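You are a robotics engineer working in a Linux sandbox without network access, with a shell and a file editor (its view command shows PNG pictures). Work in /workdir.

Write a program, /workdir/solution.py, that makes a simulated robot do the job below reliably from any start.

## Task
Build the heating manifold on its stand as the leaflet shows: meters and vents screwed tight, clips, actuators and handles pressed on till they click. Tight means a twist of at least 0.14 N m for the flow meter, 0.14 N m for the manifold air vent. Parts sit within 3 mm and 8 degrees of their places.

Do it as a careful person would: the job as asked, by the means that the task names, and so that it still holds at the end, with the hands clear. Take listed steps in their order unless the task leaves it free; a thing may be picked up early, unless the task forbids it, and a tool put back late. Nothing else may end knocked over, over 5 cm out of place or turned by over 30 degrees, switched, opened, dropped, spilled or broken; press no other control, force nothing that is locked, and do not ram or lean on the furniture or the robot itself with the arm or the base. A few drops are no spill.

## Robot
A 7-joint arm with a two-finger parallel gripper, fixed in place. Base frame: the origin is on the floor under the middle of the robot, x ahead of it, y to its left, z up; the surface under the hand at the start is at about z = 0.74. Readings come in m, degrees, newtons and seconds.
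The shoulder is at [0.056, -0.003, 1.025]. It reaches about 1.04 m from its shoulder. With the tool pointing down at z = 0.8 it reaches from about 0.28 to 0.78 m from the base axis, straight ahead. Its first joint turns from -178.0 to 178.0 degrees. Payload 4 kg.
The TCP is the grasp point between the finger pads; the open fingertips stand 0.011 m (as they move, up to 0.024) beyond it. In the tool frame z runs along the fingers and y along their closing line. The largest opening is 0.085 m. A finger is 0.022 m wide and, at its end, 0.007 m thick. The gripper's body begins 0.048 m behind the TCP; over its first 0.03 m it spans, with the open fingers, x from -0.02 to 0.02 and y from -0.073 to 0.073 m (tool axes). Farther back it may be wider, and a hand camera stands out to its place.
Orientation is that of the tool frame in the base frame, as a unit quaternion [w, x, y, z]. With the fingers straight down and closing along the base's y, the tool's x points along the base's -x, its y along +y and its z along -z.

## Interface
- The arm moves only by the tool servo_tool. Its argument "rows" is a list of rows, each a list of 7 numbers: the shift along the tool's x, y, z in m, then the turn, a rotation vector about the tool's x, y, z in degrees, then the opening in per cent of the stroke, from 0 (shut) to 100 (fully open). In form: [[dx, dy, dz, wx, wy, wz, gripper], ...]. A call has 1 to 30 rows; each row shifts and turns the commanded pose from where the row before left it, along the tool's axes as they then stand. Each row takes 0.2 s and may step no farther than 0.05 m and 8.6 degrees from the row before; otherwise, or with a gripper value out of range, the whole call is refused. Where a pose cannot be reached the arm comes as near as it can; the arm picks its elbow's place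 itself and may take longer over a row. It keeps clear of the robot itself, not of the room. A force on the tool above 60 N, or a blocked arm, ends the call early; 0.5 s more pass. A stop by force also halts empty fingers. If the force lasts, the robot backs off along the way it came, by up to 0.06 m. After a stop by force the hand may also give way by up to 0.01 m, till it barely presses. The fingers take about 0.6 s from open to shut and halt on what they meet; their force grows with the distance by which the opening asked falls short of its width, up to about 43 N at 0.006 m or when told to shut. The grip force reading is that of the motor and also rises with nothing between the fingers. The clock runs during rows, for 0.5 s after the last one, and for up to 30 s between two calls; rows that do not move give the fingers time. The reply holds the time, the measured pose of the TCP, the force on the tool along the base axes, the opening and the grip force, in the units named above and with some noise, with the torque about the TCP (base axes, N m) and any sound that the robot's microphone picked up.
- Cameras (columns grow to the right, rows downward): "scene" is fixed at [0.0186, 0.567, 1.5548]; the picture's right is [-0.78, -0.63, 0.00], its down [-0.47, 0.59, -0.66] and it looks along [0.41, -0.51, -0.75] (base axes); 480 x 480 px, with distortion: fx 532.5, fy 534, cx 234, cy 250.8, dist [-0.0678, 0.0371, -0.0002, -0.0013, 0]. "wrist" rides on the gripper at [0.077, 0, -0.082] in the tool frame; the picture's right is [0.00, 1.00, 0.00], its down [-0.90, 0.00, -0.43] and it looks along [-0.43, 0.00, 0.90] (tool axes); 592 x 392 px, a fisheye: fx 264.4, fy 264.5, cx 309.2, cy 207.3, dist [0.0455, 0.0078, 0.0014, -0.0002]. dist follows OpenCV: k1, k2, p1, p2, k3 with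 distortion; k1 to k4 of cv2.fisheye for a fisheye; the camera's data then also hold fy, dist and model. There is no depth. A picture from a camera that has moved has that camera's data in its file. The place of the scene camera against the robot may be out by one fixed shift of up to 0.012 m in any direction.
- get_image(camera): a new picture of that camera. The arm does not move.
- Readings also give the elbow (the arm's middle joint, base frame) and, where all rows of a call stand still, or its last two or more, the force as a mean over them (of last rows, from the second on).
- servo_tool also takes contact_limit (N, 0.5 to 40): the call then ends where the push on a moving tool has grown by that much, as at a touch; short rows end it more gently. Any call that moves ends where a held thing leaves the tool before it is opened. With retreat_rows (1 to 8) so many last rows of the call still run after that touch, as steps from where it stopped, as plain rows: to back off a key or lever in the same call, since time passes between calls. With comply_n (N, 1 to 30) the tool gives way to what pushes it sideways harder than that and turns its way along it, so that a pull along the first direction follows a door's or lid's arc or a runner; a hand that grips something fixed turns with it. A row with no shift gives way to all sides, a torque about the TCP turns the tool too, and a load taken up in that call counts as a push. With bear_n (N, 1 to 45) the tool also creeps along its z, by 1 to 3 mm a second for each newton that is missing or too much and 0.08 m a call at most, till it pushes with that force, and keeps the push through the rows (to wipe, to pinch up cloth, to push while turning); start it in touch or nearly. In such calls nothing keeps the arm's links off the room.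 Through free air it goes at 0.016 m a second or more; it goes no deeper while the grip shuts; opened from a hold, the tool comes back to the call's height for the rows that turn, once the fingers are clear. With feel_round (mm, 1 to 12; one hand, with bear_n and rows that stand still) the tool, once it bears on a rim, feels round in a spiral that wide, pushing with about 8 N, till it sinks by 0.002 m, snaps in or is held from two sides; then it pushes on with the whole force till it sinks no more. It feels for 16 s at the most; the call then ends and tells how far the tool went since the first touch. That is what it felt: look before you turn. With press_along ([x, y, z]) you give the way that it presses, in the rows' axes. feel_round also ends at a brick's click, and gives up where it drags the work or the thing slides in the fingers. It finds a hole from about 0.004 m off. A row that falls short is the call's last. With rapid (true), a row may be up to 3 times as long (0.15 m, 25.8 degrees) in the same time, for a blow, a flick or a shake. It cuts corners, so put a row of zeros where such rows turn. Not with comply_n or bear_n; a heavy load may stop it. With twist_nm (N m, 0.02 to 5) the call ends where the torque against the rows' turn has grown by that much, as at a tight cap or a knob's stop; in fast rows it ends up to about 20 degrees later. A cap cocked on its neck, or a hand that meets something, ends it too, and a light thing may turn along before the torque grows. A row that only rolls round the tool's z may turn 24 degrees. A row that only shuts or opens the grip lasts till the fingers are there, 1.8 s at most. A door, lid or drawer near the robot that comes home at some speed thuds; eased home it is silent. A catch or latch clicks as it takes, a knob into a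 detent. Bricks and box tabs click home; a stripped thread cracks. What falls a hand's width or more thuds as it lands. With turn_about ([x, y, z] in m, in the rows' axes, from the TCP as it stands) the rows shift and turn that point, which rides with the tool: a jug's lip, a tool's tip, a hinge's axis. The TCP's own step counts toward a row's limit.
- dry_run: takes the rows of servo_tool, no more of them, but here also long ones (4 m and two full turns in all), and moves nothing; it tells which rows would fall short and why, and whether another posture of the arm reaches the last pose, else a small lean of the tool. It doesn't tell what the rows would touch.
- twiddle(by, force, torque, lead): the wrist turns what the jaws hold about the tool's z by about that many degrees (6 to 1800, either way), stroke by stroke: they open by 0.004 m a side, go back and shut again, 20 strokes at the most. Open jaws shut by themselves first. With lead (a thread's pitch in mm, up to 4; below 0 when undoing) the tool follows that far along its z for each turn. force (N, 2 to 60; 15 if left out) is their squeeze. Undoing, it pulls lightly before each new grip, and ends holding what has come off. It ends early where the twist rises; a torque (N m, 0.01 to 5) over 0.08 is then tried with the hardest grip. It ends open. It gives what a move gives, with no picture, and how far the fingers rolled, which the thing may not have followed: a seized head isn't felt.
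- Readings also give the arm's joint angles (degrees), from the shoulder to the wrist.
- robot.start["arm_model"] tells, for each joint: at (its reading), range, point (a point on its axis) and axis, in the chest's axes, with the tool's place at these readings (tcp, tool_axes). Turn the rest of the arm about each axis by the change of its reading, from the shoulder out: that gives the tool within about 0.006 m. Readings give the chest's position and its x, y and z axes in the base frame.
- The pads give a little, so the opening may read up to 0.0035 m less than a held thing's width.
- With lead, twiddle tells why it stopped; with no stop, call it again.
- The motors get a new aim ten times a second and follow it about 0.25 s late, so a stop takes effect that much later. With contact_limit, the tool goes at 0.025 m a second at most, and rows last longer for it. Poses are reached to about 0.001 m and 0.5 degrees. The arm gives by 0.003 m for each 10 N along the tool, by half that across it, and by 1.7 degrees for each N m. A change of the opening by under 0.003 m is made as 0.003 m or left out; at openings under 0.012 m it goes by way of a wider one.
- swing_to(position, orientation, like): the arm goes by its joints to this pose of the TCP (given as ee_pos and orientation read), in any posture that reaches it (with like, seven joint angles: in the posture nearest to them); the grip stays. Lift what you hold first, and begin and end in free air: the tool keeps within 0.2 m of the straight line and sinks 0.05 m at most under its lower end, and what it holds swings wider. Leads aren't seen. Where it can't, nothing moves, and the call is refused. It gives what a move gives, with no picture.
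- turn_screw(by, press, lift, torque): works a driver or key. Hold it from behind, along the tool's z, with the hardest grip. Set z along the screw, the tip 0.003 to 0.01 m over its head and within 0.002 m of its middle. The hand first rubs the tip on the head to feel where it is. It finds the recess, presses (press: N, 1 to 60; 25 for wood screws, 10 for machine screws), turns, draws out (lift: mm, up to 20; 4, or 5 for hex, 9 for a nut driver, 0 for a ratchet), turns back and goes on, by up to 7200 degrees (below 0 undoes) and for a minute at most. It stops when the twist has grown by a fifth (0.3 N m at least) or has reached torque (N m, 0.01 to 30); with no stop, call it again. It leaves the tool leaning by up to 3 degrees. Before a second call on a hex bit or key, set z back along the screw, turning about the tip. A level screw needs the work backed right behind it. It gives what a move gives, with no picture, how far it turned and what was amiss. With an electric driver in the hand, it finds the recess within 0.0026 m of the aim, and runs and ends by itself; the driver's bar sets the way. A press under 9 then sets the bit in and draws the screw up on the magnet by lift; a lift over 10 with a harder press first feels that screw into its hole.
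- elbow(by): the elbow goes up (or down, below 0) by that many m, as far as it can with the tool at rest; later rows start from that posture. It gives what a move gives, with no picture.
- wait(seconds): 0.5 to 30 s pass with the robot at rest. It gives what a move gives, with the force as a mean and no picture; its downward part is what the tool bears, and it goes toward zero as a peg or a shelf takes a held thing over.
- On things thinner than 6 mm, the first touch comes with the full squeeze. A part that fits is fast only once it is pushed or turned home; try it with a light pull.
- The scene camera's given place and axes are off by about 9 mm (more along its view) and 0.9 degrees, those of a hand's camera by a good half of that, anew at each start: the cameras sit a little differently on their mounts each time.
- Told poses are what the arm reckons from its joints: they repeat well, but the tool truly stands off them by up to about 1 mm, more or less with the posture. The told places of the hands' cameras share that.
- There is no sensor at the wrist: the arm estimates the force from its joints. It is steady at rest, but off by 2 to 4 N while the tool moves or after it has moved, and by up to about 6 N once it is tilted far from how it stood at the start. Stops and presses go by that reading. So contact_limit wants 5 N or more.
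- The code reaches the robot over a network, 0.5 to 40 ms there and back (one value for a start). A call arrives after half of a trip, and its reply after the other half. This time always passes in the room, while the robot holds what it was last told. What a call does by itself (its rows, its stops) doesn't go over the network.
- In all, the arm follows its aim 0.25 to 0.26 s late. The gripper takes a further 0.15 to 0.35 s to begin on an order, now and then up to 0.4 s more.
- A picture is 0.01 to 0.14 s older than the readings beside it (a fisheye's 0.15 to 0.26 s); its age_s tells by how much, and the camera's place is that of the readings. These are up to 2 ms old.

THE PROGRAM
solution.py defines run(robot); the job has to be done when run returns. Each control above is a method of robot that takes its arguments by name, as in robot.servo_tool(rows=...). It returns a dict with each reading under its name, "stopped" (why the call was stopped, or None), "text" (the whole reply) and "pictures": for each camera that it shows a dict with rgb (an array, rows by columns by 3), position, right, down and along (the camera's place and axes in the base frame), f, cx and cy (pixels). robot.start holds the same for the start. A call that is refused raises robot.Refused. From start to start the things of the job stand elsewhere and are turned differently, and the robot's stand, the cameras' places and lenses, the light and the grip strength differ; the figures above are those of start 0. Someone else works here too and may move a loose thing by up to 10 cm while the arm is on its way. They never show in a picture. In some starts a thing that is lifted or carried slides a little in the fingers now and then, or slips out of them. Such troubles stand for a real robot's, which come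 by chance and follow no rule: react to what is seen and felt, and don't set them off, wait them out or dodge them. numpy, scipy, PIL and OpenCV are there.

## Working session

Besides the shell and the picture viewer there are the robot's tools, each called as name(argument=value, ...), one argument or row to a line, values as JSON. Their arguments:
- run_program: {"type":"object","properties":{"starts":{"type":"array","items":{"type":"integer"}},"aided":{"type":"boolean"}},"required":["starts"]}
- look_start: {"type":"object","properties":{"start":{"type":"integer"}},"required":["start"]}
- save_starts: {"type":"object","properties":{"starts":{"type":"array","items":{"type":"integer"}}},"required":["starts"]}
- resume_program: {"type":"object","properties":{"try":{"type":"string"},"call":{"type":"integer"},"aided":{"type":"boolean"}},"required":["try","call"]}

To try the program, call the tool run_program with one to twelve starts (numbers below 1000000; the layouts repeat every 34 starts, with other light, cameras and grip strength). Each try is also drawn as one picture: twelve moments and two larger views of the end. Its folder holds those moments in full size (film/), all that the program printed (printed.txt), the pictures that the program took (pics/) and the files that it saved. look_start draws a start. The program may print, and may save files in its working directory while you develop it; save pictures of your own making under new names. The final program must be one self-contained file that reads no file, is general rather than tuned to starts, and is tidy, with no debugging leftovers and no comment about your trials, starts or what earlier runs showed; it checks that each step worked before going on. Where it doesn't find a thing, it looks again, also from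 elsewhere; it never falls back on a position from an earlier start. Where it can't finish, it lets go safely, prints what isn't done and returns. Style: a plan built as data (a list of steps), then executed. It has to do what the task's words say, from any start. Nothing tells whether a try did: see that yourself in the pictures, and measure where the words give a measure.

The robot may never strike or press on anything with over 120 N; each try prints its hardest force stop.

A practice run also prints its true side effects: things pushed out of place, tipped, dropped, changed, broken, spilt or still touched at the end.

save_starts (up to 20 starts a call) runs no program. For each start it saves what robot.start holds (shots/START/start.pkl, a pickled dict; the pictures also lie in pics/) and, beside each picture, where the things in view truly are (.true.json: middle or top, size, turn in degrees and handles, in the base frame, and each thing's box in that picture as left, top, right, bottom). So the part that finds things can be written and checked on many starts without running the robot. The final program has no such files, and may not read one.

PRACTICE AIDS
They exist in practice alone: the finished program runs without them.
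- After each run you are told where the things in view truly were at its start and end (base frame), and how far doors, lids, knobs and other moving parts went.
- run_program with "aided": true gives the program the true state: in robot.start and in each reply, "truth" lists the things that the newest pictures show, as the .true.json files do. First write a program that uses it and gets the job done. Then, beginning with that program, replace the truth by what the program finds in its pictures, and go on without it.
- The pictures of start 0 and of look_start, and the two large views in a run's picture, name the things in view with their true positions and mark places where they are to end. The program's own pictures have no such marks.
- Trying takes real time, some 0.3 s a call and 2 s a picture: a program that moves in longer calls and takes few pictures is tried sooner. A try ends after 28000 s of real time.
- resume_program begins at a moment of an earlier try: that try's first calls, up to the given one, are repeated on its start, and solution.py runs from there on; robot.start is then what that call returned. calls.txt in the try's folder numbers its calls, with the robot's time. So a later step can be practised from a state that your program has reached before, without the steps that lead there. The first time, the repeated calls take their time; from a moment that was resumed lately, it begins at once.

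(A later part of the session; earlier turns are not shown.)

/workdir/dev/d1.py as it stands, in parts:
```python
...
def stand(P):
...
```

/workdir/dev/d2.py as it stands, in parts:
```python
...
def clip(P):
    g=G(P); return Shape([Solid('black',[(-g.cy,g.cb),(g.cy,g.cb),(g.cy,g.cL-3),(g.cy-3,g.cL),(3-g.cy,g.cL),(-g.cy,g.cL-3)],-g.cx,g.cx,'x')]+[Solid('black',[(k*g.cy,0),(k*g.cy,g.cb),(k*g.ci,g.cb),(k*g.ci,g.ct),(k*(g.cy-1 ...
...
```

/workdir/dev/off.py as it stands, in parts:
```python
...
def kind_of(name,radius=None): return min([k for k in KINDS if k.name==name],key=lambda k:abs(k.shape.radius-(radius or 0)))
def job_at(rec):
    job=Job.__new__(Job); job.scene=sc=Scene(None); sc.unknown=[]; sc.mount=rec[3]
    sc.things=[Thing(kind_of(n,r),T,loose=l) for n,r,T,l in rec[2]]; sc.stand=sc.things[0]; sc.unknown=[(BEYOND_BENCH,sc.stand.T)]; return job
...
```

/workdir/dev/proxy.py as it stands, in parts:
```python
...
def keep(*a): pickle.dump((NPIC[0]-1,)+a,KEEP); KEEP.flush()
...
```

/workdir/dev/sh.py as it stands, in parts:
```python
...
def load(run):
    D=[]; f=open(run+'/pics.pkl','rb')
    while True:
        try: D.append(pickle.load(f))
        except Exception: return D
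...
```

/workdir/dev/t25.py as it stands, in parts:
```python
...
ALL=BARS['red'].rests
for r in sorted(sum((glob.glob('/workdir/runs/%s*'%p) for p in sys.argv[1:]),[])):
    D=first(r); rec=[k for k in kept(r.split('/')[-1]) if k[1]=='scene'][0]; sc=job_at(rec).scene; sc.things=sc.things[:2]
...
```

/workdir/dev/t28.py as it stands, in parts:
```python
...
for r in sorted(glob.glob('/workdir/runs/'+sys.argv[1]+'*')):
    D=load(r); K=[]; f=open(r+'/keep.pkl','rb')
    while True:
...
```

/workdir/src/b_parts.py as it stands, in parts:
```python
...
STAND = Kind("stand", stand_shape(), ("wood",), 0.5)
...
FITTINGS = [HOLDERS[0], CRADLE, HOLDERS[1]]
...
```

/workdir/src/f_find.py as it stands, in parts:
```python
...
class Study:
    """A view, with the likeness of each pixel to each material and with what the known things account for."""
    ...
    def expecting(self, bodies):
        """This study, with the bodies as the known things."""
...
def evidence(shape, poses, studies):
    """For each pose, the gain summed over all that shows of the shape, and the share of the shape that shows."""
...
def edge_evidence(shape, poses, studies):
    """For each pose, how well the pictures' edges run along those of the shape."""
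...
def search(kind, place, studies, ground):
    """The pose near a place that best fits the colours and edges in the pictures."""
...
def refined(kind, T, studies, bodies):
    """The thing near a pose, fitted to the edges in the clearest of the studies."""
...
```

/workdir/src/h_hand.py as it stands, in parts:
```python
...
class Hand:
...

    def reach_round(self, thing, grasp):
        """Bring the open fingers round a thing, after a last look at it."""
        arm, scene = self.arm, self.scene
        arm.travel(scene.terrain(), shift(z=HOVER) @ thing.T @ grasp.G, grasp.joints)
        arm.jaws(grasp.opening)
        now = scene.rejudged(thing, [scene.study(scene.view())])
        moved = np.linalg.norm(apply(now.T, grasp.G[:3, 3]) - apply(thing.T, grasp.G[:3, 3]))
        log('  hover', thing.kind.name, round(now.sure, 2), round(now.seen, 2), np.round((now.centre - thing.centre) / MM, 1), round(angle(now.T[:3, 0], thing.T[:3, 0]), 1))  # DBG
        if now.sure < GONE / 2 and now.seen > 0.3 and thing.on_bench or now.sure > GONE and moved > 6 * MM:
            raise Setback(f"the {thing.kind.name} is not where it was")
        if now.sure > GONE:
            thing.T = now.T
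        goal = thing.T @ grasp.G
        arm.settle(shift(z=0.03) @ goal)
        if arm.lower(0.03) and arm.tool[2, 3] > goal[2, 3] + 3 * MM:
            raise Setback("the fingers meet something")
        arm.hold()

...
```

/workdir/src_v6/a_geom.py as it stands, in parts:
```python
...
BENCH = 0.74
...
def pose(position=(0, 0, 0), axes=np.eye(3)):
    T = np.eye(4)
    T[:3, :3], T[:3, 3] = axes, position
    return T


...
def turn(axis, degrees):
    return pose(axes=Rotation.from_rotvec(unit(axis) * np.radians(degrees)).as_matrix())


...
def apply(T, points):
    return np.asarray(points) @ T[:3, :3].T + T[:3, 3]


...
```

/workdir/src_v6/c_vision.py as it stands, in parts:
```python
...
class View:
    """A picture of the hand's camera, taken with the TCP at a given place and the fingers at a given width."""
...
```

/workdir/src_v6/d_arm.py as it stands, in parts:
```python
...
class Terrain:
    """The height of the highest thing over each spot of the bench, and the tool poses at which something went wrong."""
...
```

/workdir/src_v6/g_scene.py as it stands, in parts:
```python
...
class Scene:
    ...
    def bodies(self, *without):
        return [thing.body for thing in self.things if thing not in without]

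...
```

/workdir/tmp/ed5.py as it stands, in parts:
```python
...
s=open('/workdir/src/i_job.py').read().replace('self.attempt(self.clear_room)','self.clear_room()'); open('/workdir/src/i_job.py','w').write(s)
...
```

```bash
cd /workdir; ./py dev/sh.py 042_start99 f 222 223 233 252 324 336; sed -n '1,/^def search/p' src/f_find.py; sed -n 1,58p src/c_vision.py
```

```text
# ---------------------------------------------------------------- finding things by their colours

GONE, SURE, PLAIN = 0.2, 0.42, 0.7


def tones(rgb, bare):
    """Chroma and log lightness of each pixel against the bench around it; a mask tells where the bench may be bare."""
    small = cv2.resize(rgb, None, fx=0.25, fy=0.25, interpolation=cv2.INTER_AREA)
    light = np.log(small.mean(-1) + 6)
    bare = bare[2::4, 2::4]
    plain = bare if bare.sum() > 200 else small.mean(-1) > 25
    grey = np.median(small[plain], 0)
    for limit in (0.06, 0.03):
        tint = np.linalg.norm(chroma(small * grey.mean() / grey), axis=-1)
        plain = plain & (tint <= max(limit, np.percentile(tint[plain], 20)))
        grey = np.median(small[plain], 0)
    v, u = (np.indices(light.shape) - np.reshape(light.shape, (2, 1, 1)) / 2) / len(light)
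    terms, level = np.stack([u * 0 + 1, u, v, u * u, u * v, v * v], -1), np.log(grey.mean() + 6)
    for spread in (0.25, 0.2, 0.15):
        A = (terms * (plain * np.exp(-0.5 * ((light - level) / spread) ** 2))[..., None]).reshape(-1, 6).T
        level = terms @ np.linalg.solve(A @ terms.reshape(-1, 6) + np.diag([1e-6] + [5] * 5), A @ light.ravel())
    for spread in (0.12, 0.1):
        weight = bare * (tint < 0.03) * np.exp(-0.5 * ((light - level) / spread) ** 2)
        total, mass = (cv2.GaussianBlur(a, (0, 0), 7) for a in (weight * (light - level), weight))
        level = level + total / (mass + 0.1)
    level = cv2.resize(np.float32(level), rgb.shape[1::-1])
    rgb = cv2.GaussianBlur(rgb, (0, 0), 0.6)
    balanced, glare = rgb * (grey.mean() / grey), 0.25 * ramp(rgb.mean(-1), 205, 250)
    balanced += ramp(rgb, 232, 250) * (balanced.max(-1, keepdims=True) - balanced)
    return chroma(balanced * (110 / np.exp(level))[..., None]), np.log(balanced.mean(-1) + 6) - level + glare


def likenesses(colour, light):
    """Each pixel's number in a palette, and the log likelihood of each entry of the palette for each material.

    Vague is as good as the best material, the floor nearly as good as the best dull one."""
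    steps = np.array([0.003, 0.003, 0.05])
    cells = np.round(np.dstack([colour, light]) / steps).reshape(-1, 3)
    _, first, numbers = np.unique(cells @ (1e6, 1e3, 1), return_index=True, return_inverse=True)
    palette, found = cells[first] * steps, []
    for a, b, lightness, *spread in MATERIAL_LOOKS[:VAGUE]:
        along, off = unit((a, b)) if abs(a) > 0.1 else unit((1, 0.5)), palette - (a, b, lightness)
        d2 = ((np.c_[off[:, :2] @ along, off[:, :2] @ (-along[1], along[0]), off[:, 2]] / spread) ** 2).sum(1)
        found.append(np.log((1 + d2 / 5) ** -4 / np.prod(spread) + 8))
    found[0] = np.logaddexp(found[0], found[MATERIAL_INDEX["shade"]] - 1)
    found += [np.max(found, 0), np.max(found[:MATERIAL_INDEX["brass"]], 0) - 1]
    return numbers.astype(np.min_scalar_type(len(palette))), np.float32(found)


def grain(colour, light):
    """How plainly an edge runs through each pixel, as a complex number whose angle is twice that of the edge."""
    layers = np.float32(np.dstack([light, colour * 3]))
    slope = (cv2.Sobel(layers, -1, 0, 1) - 1j * cv2.Sobel(layers, -1, 1, 0)) / 8
    doubled = (slope ** 2).sum(-1) / ((np.abs(slope) ** 2).sum(-1) + 0.06 ** 2)
    doubled = np.dstack([doubled.real, doubled.imag])
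    return np.int8(60 * (cv2.GaussianBlur(doubled, (0, 0), 0.6) + cv2.GaussianBlur(doubled, (0, 0), 2.5))).reshape(-1, 2)


class Study:
    """A view, with the likeness of each pixel to each material and with what the known things account for."""

    def __init__(self, view, bodies, stand=None):
        rows, columns = view.rgb.shape[:2]
        pixels = np.stack(np.meshgrid(np.arange(0.5, columns, 2), np.arange(0.5, rows, 2)), -1).reshape(-1, 2)
        self.view, self.rays, self.usable = view, np.float32(view.rays(pixels)), view.shows(pixels)
        self.layers, self.reach = {}, None
        self.bench = np.float32(BENCH - view.eye[2]) / self.rays[:, 2].clip(None, -0.2)
        self.on_bench = self.rays[:, 2] < -0.2
        if stand is not None:
            self.on_bench &= BENCH_TOP.outside(apply(inverse(stand), view.eye + self.rays * self.bench[:, None])) < 0
        looks = tones(np.float32(view.rgb), self.picture(self.usable & (self.render(bodies)[1] == 0)))
        (self.entry, self.likeness), self.grain = likenesses(*looks), grain(*looks)

    def picture(self, values):
        """A picture of full size from one value per ray."""
        return values.reshape(len(self.view.rgb) // 2, -1).repeat(2, 0).repeat(2, 1)

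    def render(self, bodies):
        """The depth and the material that the bodies, the hand and the bench give to each ray."""
        depth, material = self.bench.copy(), np.where(self.on_bench, 0, FLOOR)
        for shape, T in hiding(bodies)(self.view):
            if (shape, T.tobytes()) not in self.layers:
                d, m, _, which = first_hits(self.view, self.rays, [(shape, T)])
                k = np.nonzero(which == 0)[0]
                self.layers[shape, T.tobytes()] = np.int32(k), np.float32(d[k]), np.uint8(m[k])
            k, d, m = self.layers[shape, T.tobytes()]
            nearer = d < depth[k]
            depth[k[nearer]], material[k[nearer]] = d[nearer], m[nearer]
        return depth, material

    def expecting(self, bodies):
        """This study, with the bodies as the known things."""
        depth, material = self.render(bodies)
        reach = (depth + 6 * MM) ** 2 * self.usable
        if not np.array_equal(reach, self.reach):
            self.reach, self.known = reach, np.zeros(len(self.entry), np.float32)
            for m in np.unique(material):
                there = cv2.dilate(self.picture(np.uint8(material == m)), np.ones((3, 3))).ravel()
                np.maximum(self.known, self.likeness[m].take(self.entry) * there, out=self.known)
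        return self

    def locate(self, points):
        """The pixel of each point, exactly and by its number, and whether nothing known hides the point."""
        (rows, columns, _), pixels, to = self.view.rgb.shape, self.view.project(points), points - np.float32(self.view.eye)
        x, y = (np.int32(pixels[..., k] + 0.5).clip(0, size - 1) for k, size in enumerate((columns, rows)))
        return pixels, y * columns + x, np.einsum("...k,...k", to, to) < self.reach.take(y // 2 * (columns // 2) + x // 2)

    def like(self, material, numbers):
        return self.likeness.take(np.int32(material) * self.likeness.shape[1] + self.entry.take(numbers))

    def grain_at(self, numbers):
        return (self.grain.take(numbers, 0) / np.float32(60)).view(np.complex64)[..., 0]

    def gain(self, points, material):
        """How much better than the known things a material at each point accounts for its pixel, and if it shows."""
        _, numbers, shown = self.locate(points)
        return (self.like(material, numbers) - self.known.take(numbers)).clip(-3, 3) * shown, shown

    def edges_along(self, points, directions):
        pixels, numbers, shown = self.locate(points)
        way = (self.view.project(points + directions * MM) - pixels) @ [1, 1j]
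        return (self.grain_at(numbers) * way.conj() ** 2).real / (np.abs(way) ** 2 + 0.02) * shown

    def clarity(self, points):
        """How well points are seen from here: 1 at an easy distance and angle, falling to 0."""
        to = self.view.eye - points
        distance = np.linalg.norm(to, axis=-1)
        return np.minimum(0.35 / distance, 1) ** 2 * ramp(to[..., 2] / distance, 0.25, 0.6) * self.locate(points)[2]


def evidence(shape, poses, studies):
    """For each pose, the gain summed over all that shows of the shape, and the share of the shape that shows."""
    points, normals, material = shape.facets
    R = np.float32(poses[:, :3, :3])
    placed = points @ R.swapaxes(1, 2) + np.float32(poses[:, None, :3, 3])
    total, seen = np.zeros(len(poses)), np.zeros(len(poses))
    for study in studies:
        toward = np.float32(unit(study.view.eye - placed.mean(1)))
        facing = np.maximum(np.einsum("nk,nkj->nj", toward, R) @ normals.T, 0)
        gain, shown = study.gain(placed, material)
        total, seen = total + (gain * facing).sum(1), seen + (shown * facing).sum(1)
    return total, seen


def edge_evidence(shape, poses, studies):
    """For each pose, how well the pictures' edges run along those of the shape."""
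    points, directions, sides, sharp = shape.ridges
    R, origins, total = np.float32(poses[:, :3, :3]), np.float32(poses[:, :3, 3]), 0
    for study in studies:
        toward = np.einsum("nk,nkj->nj", np.float32(study.view.eye) - origins, R) - np.float32(shape.centre)
        one, other = toward @ sides[:, 0].T > 0, toward @ sides[:, 1].T > 0
        drawn = (one != other) + np.float32(0.4) * (one & other & sharp)
        n, k = np.nonzero(drawn)
        turned = [np.einsum("nij,nj->ni", R[n], a[k]) for a in (points, directions)]
        total = total + np.bincount(n, study.edges_along(turned[0] + origins[n], turned[1]) * drawn[n, k], len(R)) / drawn.sum(1).mean()
    return total


def clearest(studies, shape, centre, most):
    probes = centre + np.array([(0, 0, 1), (1, 0, 0.5), (-1, 0, 0.5), (0, 1, 0.5), (0, -1, 0.5)]) * min(shape.radius, 0.1) * [0.6, 0.6, 0.3]
    clarity = np.array([study.clarity(probes).mean() for study in studies])
    return [studies[i] for i in np.argsort(-clarity)[:most] if clarity[i] > 0.2 * clarity.max()]


def likely_places(kind, studies, grid):
    """Points of a grid on the bench at which the kind's colours show and are not accounted for, the likeliest first."""
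    shape = kind.shape
    points = np.float32(grid + Z * apply(kind.resting(kind.rests[0], (0, 0, 0)), shape.facets[0])[:, 2].mean())
    materials, total, mass = [MATERIAL_INDEX[name] for name in kind.colours], 0, 0.3
    for study in studies:
        clarity, numbers = study.clarity(points)[..., None], study.locate(points)[1][..., None]
        own = study.like(materials, numbers)
        plain = ramp(own - study.like(VAGUE, numbers), -1.5, -0.5) * ramp(own - study.known.take(numbers), 0.3, 2)
        total, mass = total + clarity * plain * (0.1 + np.abs(study.grain_at(numbers))), mass + clarity
    cell = np.linalg.norm(grid[0, 1] - grid[0, 0])
    heat = np.atleast_3d(cv2.GaussianBlur(np.float32(total / mass), (0, 0), shape.radius / 2.5 / cell)).prod(-1) ** (1 / len(materials))
    while heat.max() > 0.004:
        place = grid[np.unravel_index(heat.argmax(), heat.shape)]
        yield place
        heat[np.linalg.norm(grid - place, axis=-1) < min(shape.radius * 1.2, 0.07)] = 0


def dropped(shape, poses, ground):
    """The poses, let down or lifted till the shape rests on the ground."""
    points = shape.skin(max(6, round(shape.radius / 8 / MM))) @ poses[:, :3, :3].swapaxes(1, 2) + poses[:, None, :3, 3]
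    poses = poses.copy()
    poses[:, 2, 3] -= (points[..., 2] - ground.under(points)).min(1)
    return poses


def search(kind, place, studies, ground):


# ---------------------------------------------------------------- pictures

def chroma(rgb):
    total = rgb.sum(-1) + 30.0
    return np.stack([(rgb[..., 0] - rgb[..., 2]) / total, (rgb[..., 0] - rgb[..., 1]) / total], -1)


CAMERA = pose((0.077, 0, -0.082), np.c_[Y, unit((-0.9024, 0, -0.4308)), unit((-0.4308, 0, 0.9024))])


class View:
    """A picture of the hand's camera, taken with the TCP at a given place and the fingers at a given width."""

    def __init__(self, picture, tcp, width, mount):
        self.rgb = picture["rgb"]
        self.focal = np.array([picture["f"], picture["fy"]])
        self.middle, self.lens = np.array([picture["cx"], picture["cy"]]), picture["dist"]
        axes = Rotation.from_matrix(np.array([picture["right"], picture["down"], picture["along"]]).T).as_matrix()
        self.tool, self.width = pose(tcp, axes @ CAMERA[:3, :3].T), width
        self.set_mount(mount)

    def set_mount(self, mount):
        """mount: the camera's true pose in the tool frame."""
        self.T = self.tool @ mount
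        self.eye = self.T[:3, 3]

    def spread(self, r2):
        k = self.lens
        return 1 + r2 * (k[0] + r2 * (k[1] + r2 * (k[2] + r2 * k[3])))

    def project(self, points):
        eye, axes, focal, middle = (a.astype(points.dtype) for a in (self.eye, self.T[:3, :3], self.focal, self.middle))
        c = (points - eye) @ axes
        r = np.hypot(c[..., 0], c[..., 1]) + 1e-12
        t = np.arctan2(r, c[..., 2])
        return c[..., :2] * (t * self.spread(t * t) / r)[..., None] * focal + middle

    def rays(self, pixels):
        xy = (pixels - self.middle) / self.focal
        t = r = np.linalg.norm(xy, axis=-1, keepdims=True) + 1e-12
        for _ in range(8):
            t = r / self.spread(t * t)
        return np.concatenate([xy / r * np.sin(t), np.cos(t)], -1) @ self.T[:3, :3].T

    def shows(self, pixels, margin=2):
        inside = ((pixels > margin) & (pixels < np.array(self.rgb.shape[1::-1]) - 1 - margin)).all(-1)
        return inside & (np.linalg.norm((pixels - self.middle) / self.focal, axis=-1) < 1.1)


def sample(image, pixels):
    flat = np.ascontiguousarray(pixels, np.float32).reshape(-1, 2)
    count = len(flat)
    flat = np.resize(flat, (count // 1024 + 1, 1024, 2))
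    values = cv2.remap(image, flat, None, cv2.INTER_LINEAR, borderMode=cv2.BORDER_REPLICATE)
    return values.reshape((-1,) + image.shape[2:])[:count].reshape(pixels.shape[:-1] + image.shape[2:])
```

View /workdir/tmp/m.png

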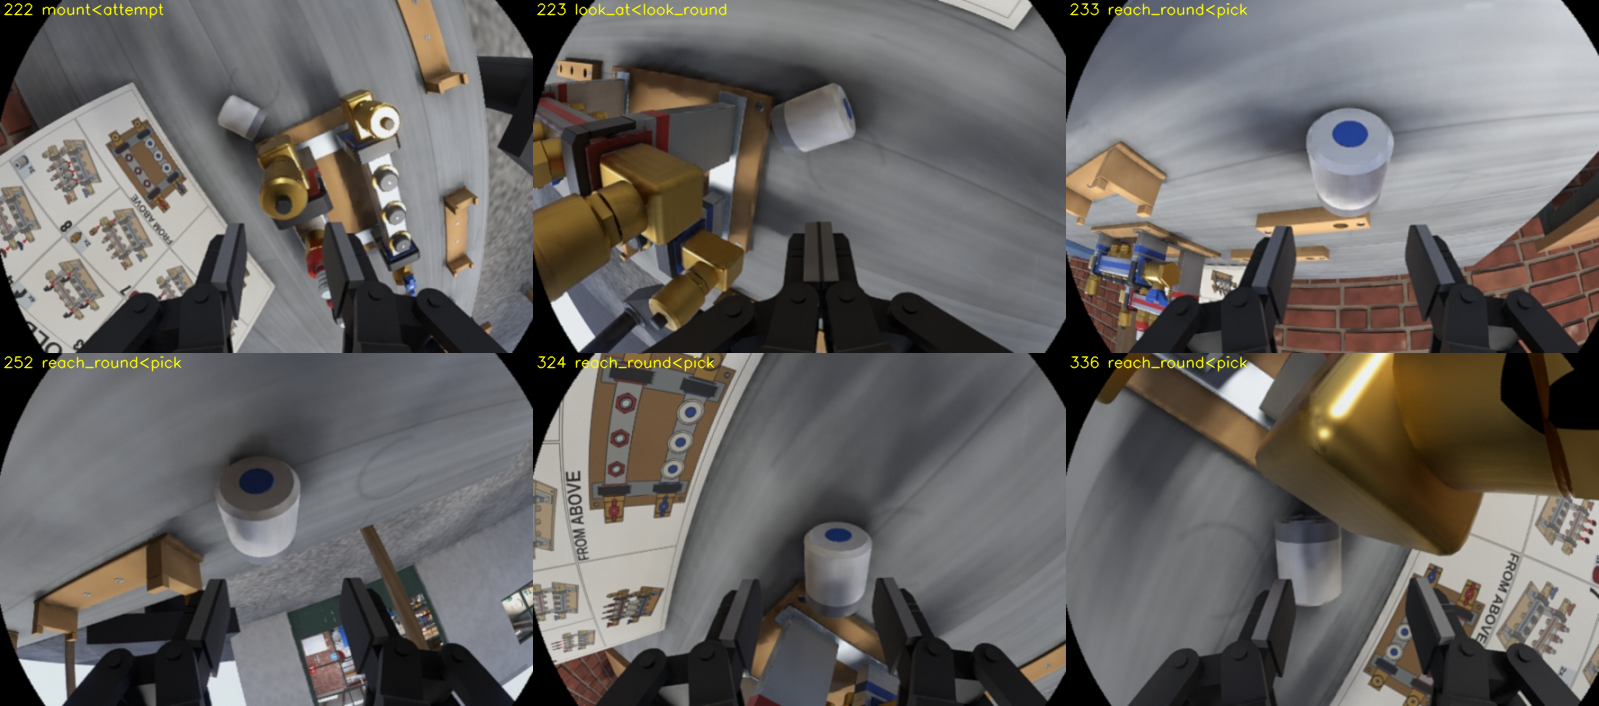

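```bash
cd /workdir; cat > dev/t29.py <<'EOF'
"""colour and edge scores of true and false poses of a kind"""
from dev.off import *
L.keep=L.log=lambda *a:None
name=sys.argv[1]; kind=kind_of(name); OUT=[]; rng=np.random.default_rng(0)
def raw(T,S):
    (c,),(seen,)=evidence(kind.shape,T[None],S); e=np.max(edge_evidence(kind.shape,T[None],S),initial=0)
    return c/(seen+.25),e/(seen+.25),seen
for r in sorted(sum((glob.glob('/workdir/runs/%s*'%p) for p in sys.argv[3:]),[])):
    D=load(r); K=[]; f=open(r+'/keep.pkl','rb')
    while True:
        try: K.append(pickle.load(f))
        except Exception: break
    rec=None; n=0
    for k in K:
        if k[1]=='scene': rec=k
        if rec and k[1]=='recheck' and k[2]==name and k[6] and n<8:
            c=apply(k[3],kind.shape.centre); tr=[t for t in D[k[0]]['truth'] or [] if name.split()[-1] in t['name'] and np.linalg.norm(c-t['centre'])<0.006]
            if not tr: continue
            n+=1; sc=job_at(rec).scene; sc.things=[t for t in sc.things if not(t.kind is kind and t.loose)]; B=sc.bodies()
            sets=[D[k[0]-1:k[0]+1]]+([[D[k[0]+1]]] if k[0]+1<len(D) and 'reach_round' in D[k[0]+1]['tag'] else [])
            for ds in sets:
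                S=[Study(View(d['pic'],d['p'],d['w'],k[7]),B+[(kind.shape,k[3])],sc.stand.T).expecting(B) for d in ds]
                T=refined(kind,k[3],S,B).T; OUT.append((1,len(ds),*raw(T,S),r[-7:],k[0]))
                B2=B+[(kind.shape,k[3])]; S=[s.expecting(B2) for s in S]
                for _ in range(2):
                    p=c+apply(turn(Z,rng.uniform(0,360)),X*rng.uniform(0.06,0.12))*(1,1,0)
                    T=pose(p-c)@k[3] if len(ds)==1 else search(kind,np.r_[p[:2],BENCH],S,Terrain([t.body for t in sc.things if t.kind in(STAND,*FITTINGS)]))
                    th=refined(kind,T,S,B2)
                    if min(np.linalg.norm(th.centre-t['centre']) for d in ds for t in d['truth'])>0.03: OUT.append((0,len(ds),*raw(th.T,S),r[-7:],k[0]))
pickle.dump(OUT,open('/workdir/tmp/%s.pkl'%sys.argv[2],'wb'))
EOF
(./py -m dev.t29 actuator a1 042 038 &  ./py -m dev.t29 actuator a2 039 040; wait); cat > dev/t30.py <<'EOF'
import pickle,sys,numpy as np,cv2
O=sum((pickle.load(open('/workdir/tmp/%s.pkl'%n,'rb')) for n in sys.argv[1:]),[])
im=np.full((520,1240,3),255,np.uint8)
for t,n,c,e,seen,*_ in O:
    if seen>0.3*n: cv2.circle(im,(int(20+(n-1)*620+(np.clip(c,-1.5,3)+1.5)*130),int(500-np.clip(e,0,1.6)*300)),3,(0,150,0) if t else (0,0,255),-1)
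for n in (0,1):
    for c in (-1,0,1,2): x=int(20+n*620+(c+1.5)*130); cv2.line(im,(x,0),(x,500),(200,200,200)); cv2.putText(im,str(c),(x,515),0,0.5,(0,0,0))
for e in (0,0.25,0.5,0.75,1,1.25): y=int(500-e*300); cv2.line(im,(0,y),(1240,y),(200,200,200)); cv2.putText(im,str(e),(0,y),0,0.5,(0,0,0))
cv2.imwrite('/workdir/tmp/m.png',im); print(len(O))
EOF
./py dev/t30.py a1 a2
```

```text
747
```

View /workdir/tmp/m.png

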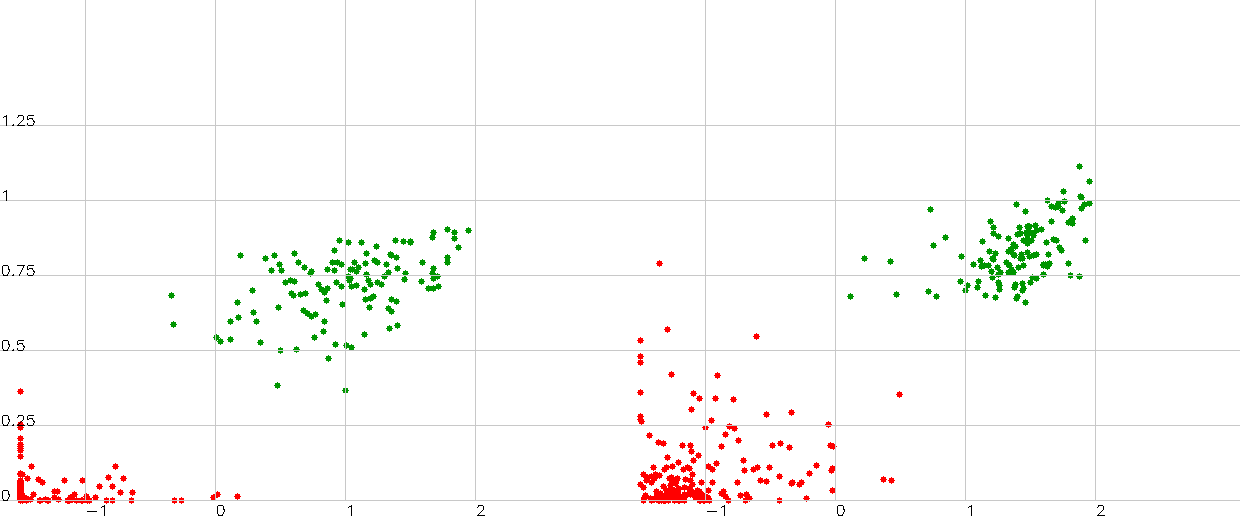

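```bash
cd /workdir; wc -l src/*
```

```text
   212 src/a_geom.py
   155 src/b_parts.py
   196 src/c_vision.py
   368 src/d_arm.py
   194 src/e_plan.py
   300 src/f_find.py
   261 src/g_scene.py
   309 src/h_hand.py
   259 src/i_job.py
  2254 total
[29 Dec 16:55] Run 031 (12 starts, 2 h): programs run IN MY SANDBOX -> 7 died of OOM (4 GB). Must cut memory (<250MB each). Results: 21 ok; 2 (return bar reversed), 6 (far clip), 7 (red handle lost), 9 (clips unpickable) failed.
[29 Dec] fixed: memory 300MB, bar flip (BAR_ENDS), duplicates, no hub grip (wedges on finger), push replaces drag. Batch 032 = 0,1,2,4,5,6,7,8,9; dev/mon.sh = memory monitor; dev/slips.py, dev/tr.py (truth per pic), dev/sv.py+t3 (offline survey test), dev/ex.py
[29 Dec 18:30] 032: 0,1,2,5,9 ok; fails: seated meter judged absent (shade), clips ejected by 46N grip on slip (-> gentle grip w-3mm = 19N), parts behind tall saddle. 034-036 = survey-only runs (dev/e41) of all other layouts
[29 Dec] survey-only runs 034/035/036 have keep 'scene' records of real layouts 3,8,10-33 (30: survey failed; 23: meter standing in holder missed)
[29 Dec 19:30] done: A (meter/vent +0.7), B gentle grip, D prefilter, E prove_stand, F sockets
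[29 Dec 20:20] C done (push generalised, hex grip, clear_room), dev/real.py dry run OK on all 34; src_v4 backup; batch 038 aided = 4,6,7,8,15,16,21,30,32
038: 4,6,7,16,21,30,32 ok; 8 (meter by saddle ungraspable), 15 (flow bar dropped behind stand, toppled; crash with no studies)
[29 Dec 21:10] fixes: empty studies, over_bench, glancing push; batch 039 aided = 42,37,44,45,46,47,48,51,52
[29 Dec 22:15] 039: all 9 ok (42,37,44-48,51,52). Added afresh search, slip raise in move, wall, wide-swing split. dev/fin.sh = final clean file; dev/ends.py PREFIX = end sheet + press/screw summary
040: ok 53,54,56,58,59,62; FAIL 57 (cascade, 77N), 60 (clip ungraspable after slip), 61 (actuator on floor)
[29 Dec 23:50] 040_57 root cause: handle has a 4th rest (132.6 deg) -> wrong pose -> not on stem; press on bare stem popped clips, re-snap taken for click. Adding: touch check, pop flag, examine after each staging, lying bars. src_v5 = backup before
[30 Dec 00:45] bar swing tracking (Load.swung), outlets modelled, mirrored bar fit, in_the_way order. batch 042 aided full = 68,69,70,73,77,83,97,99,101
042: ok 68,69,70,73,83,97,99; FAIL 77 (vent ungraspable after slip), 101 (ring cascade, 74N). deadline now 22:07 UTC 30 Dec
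```

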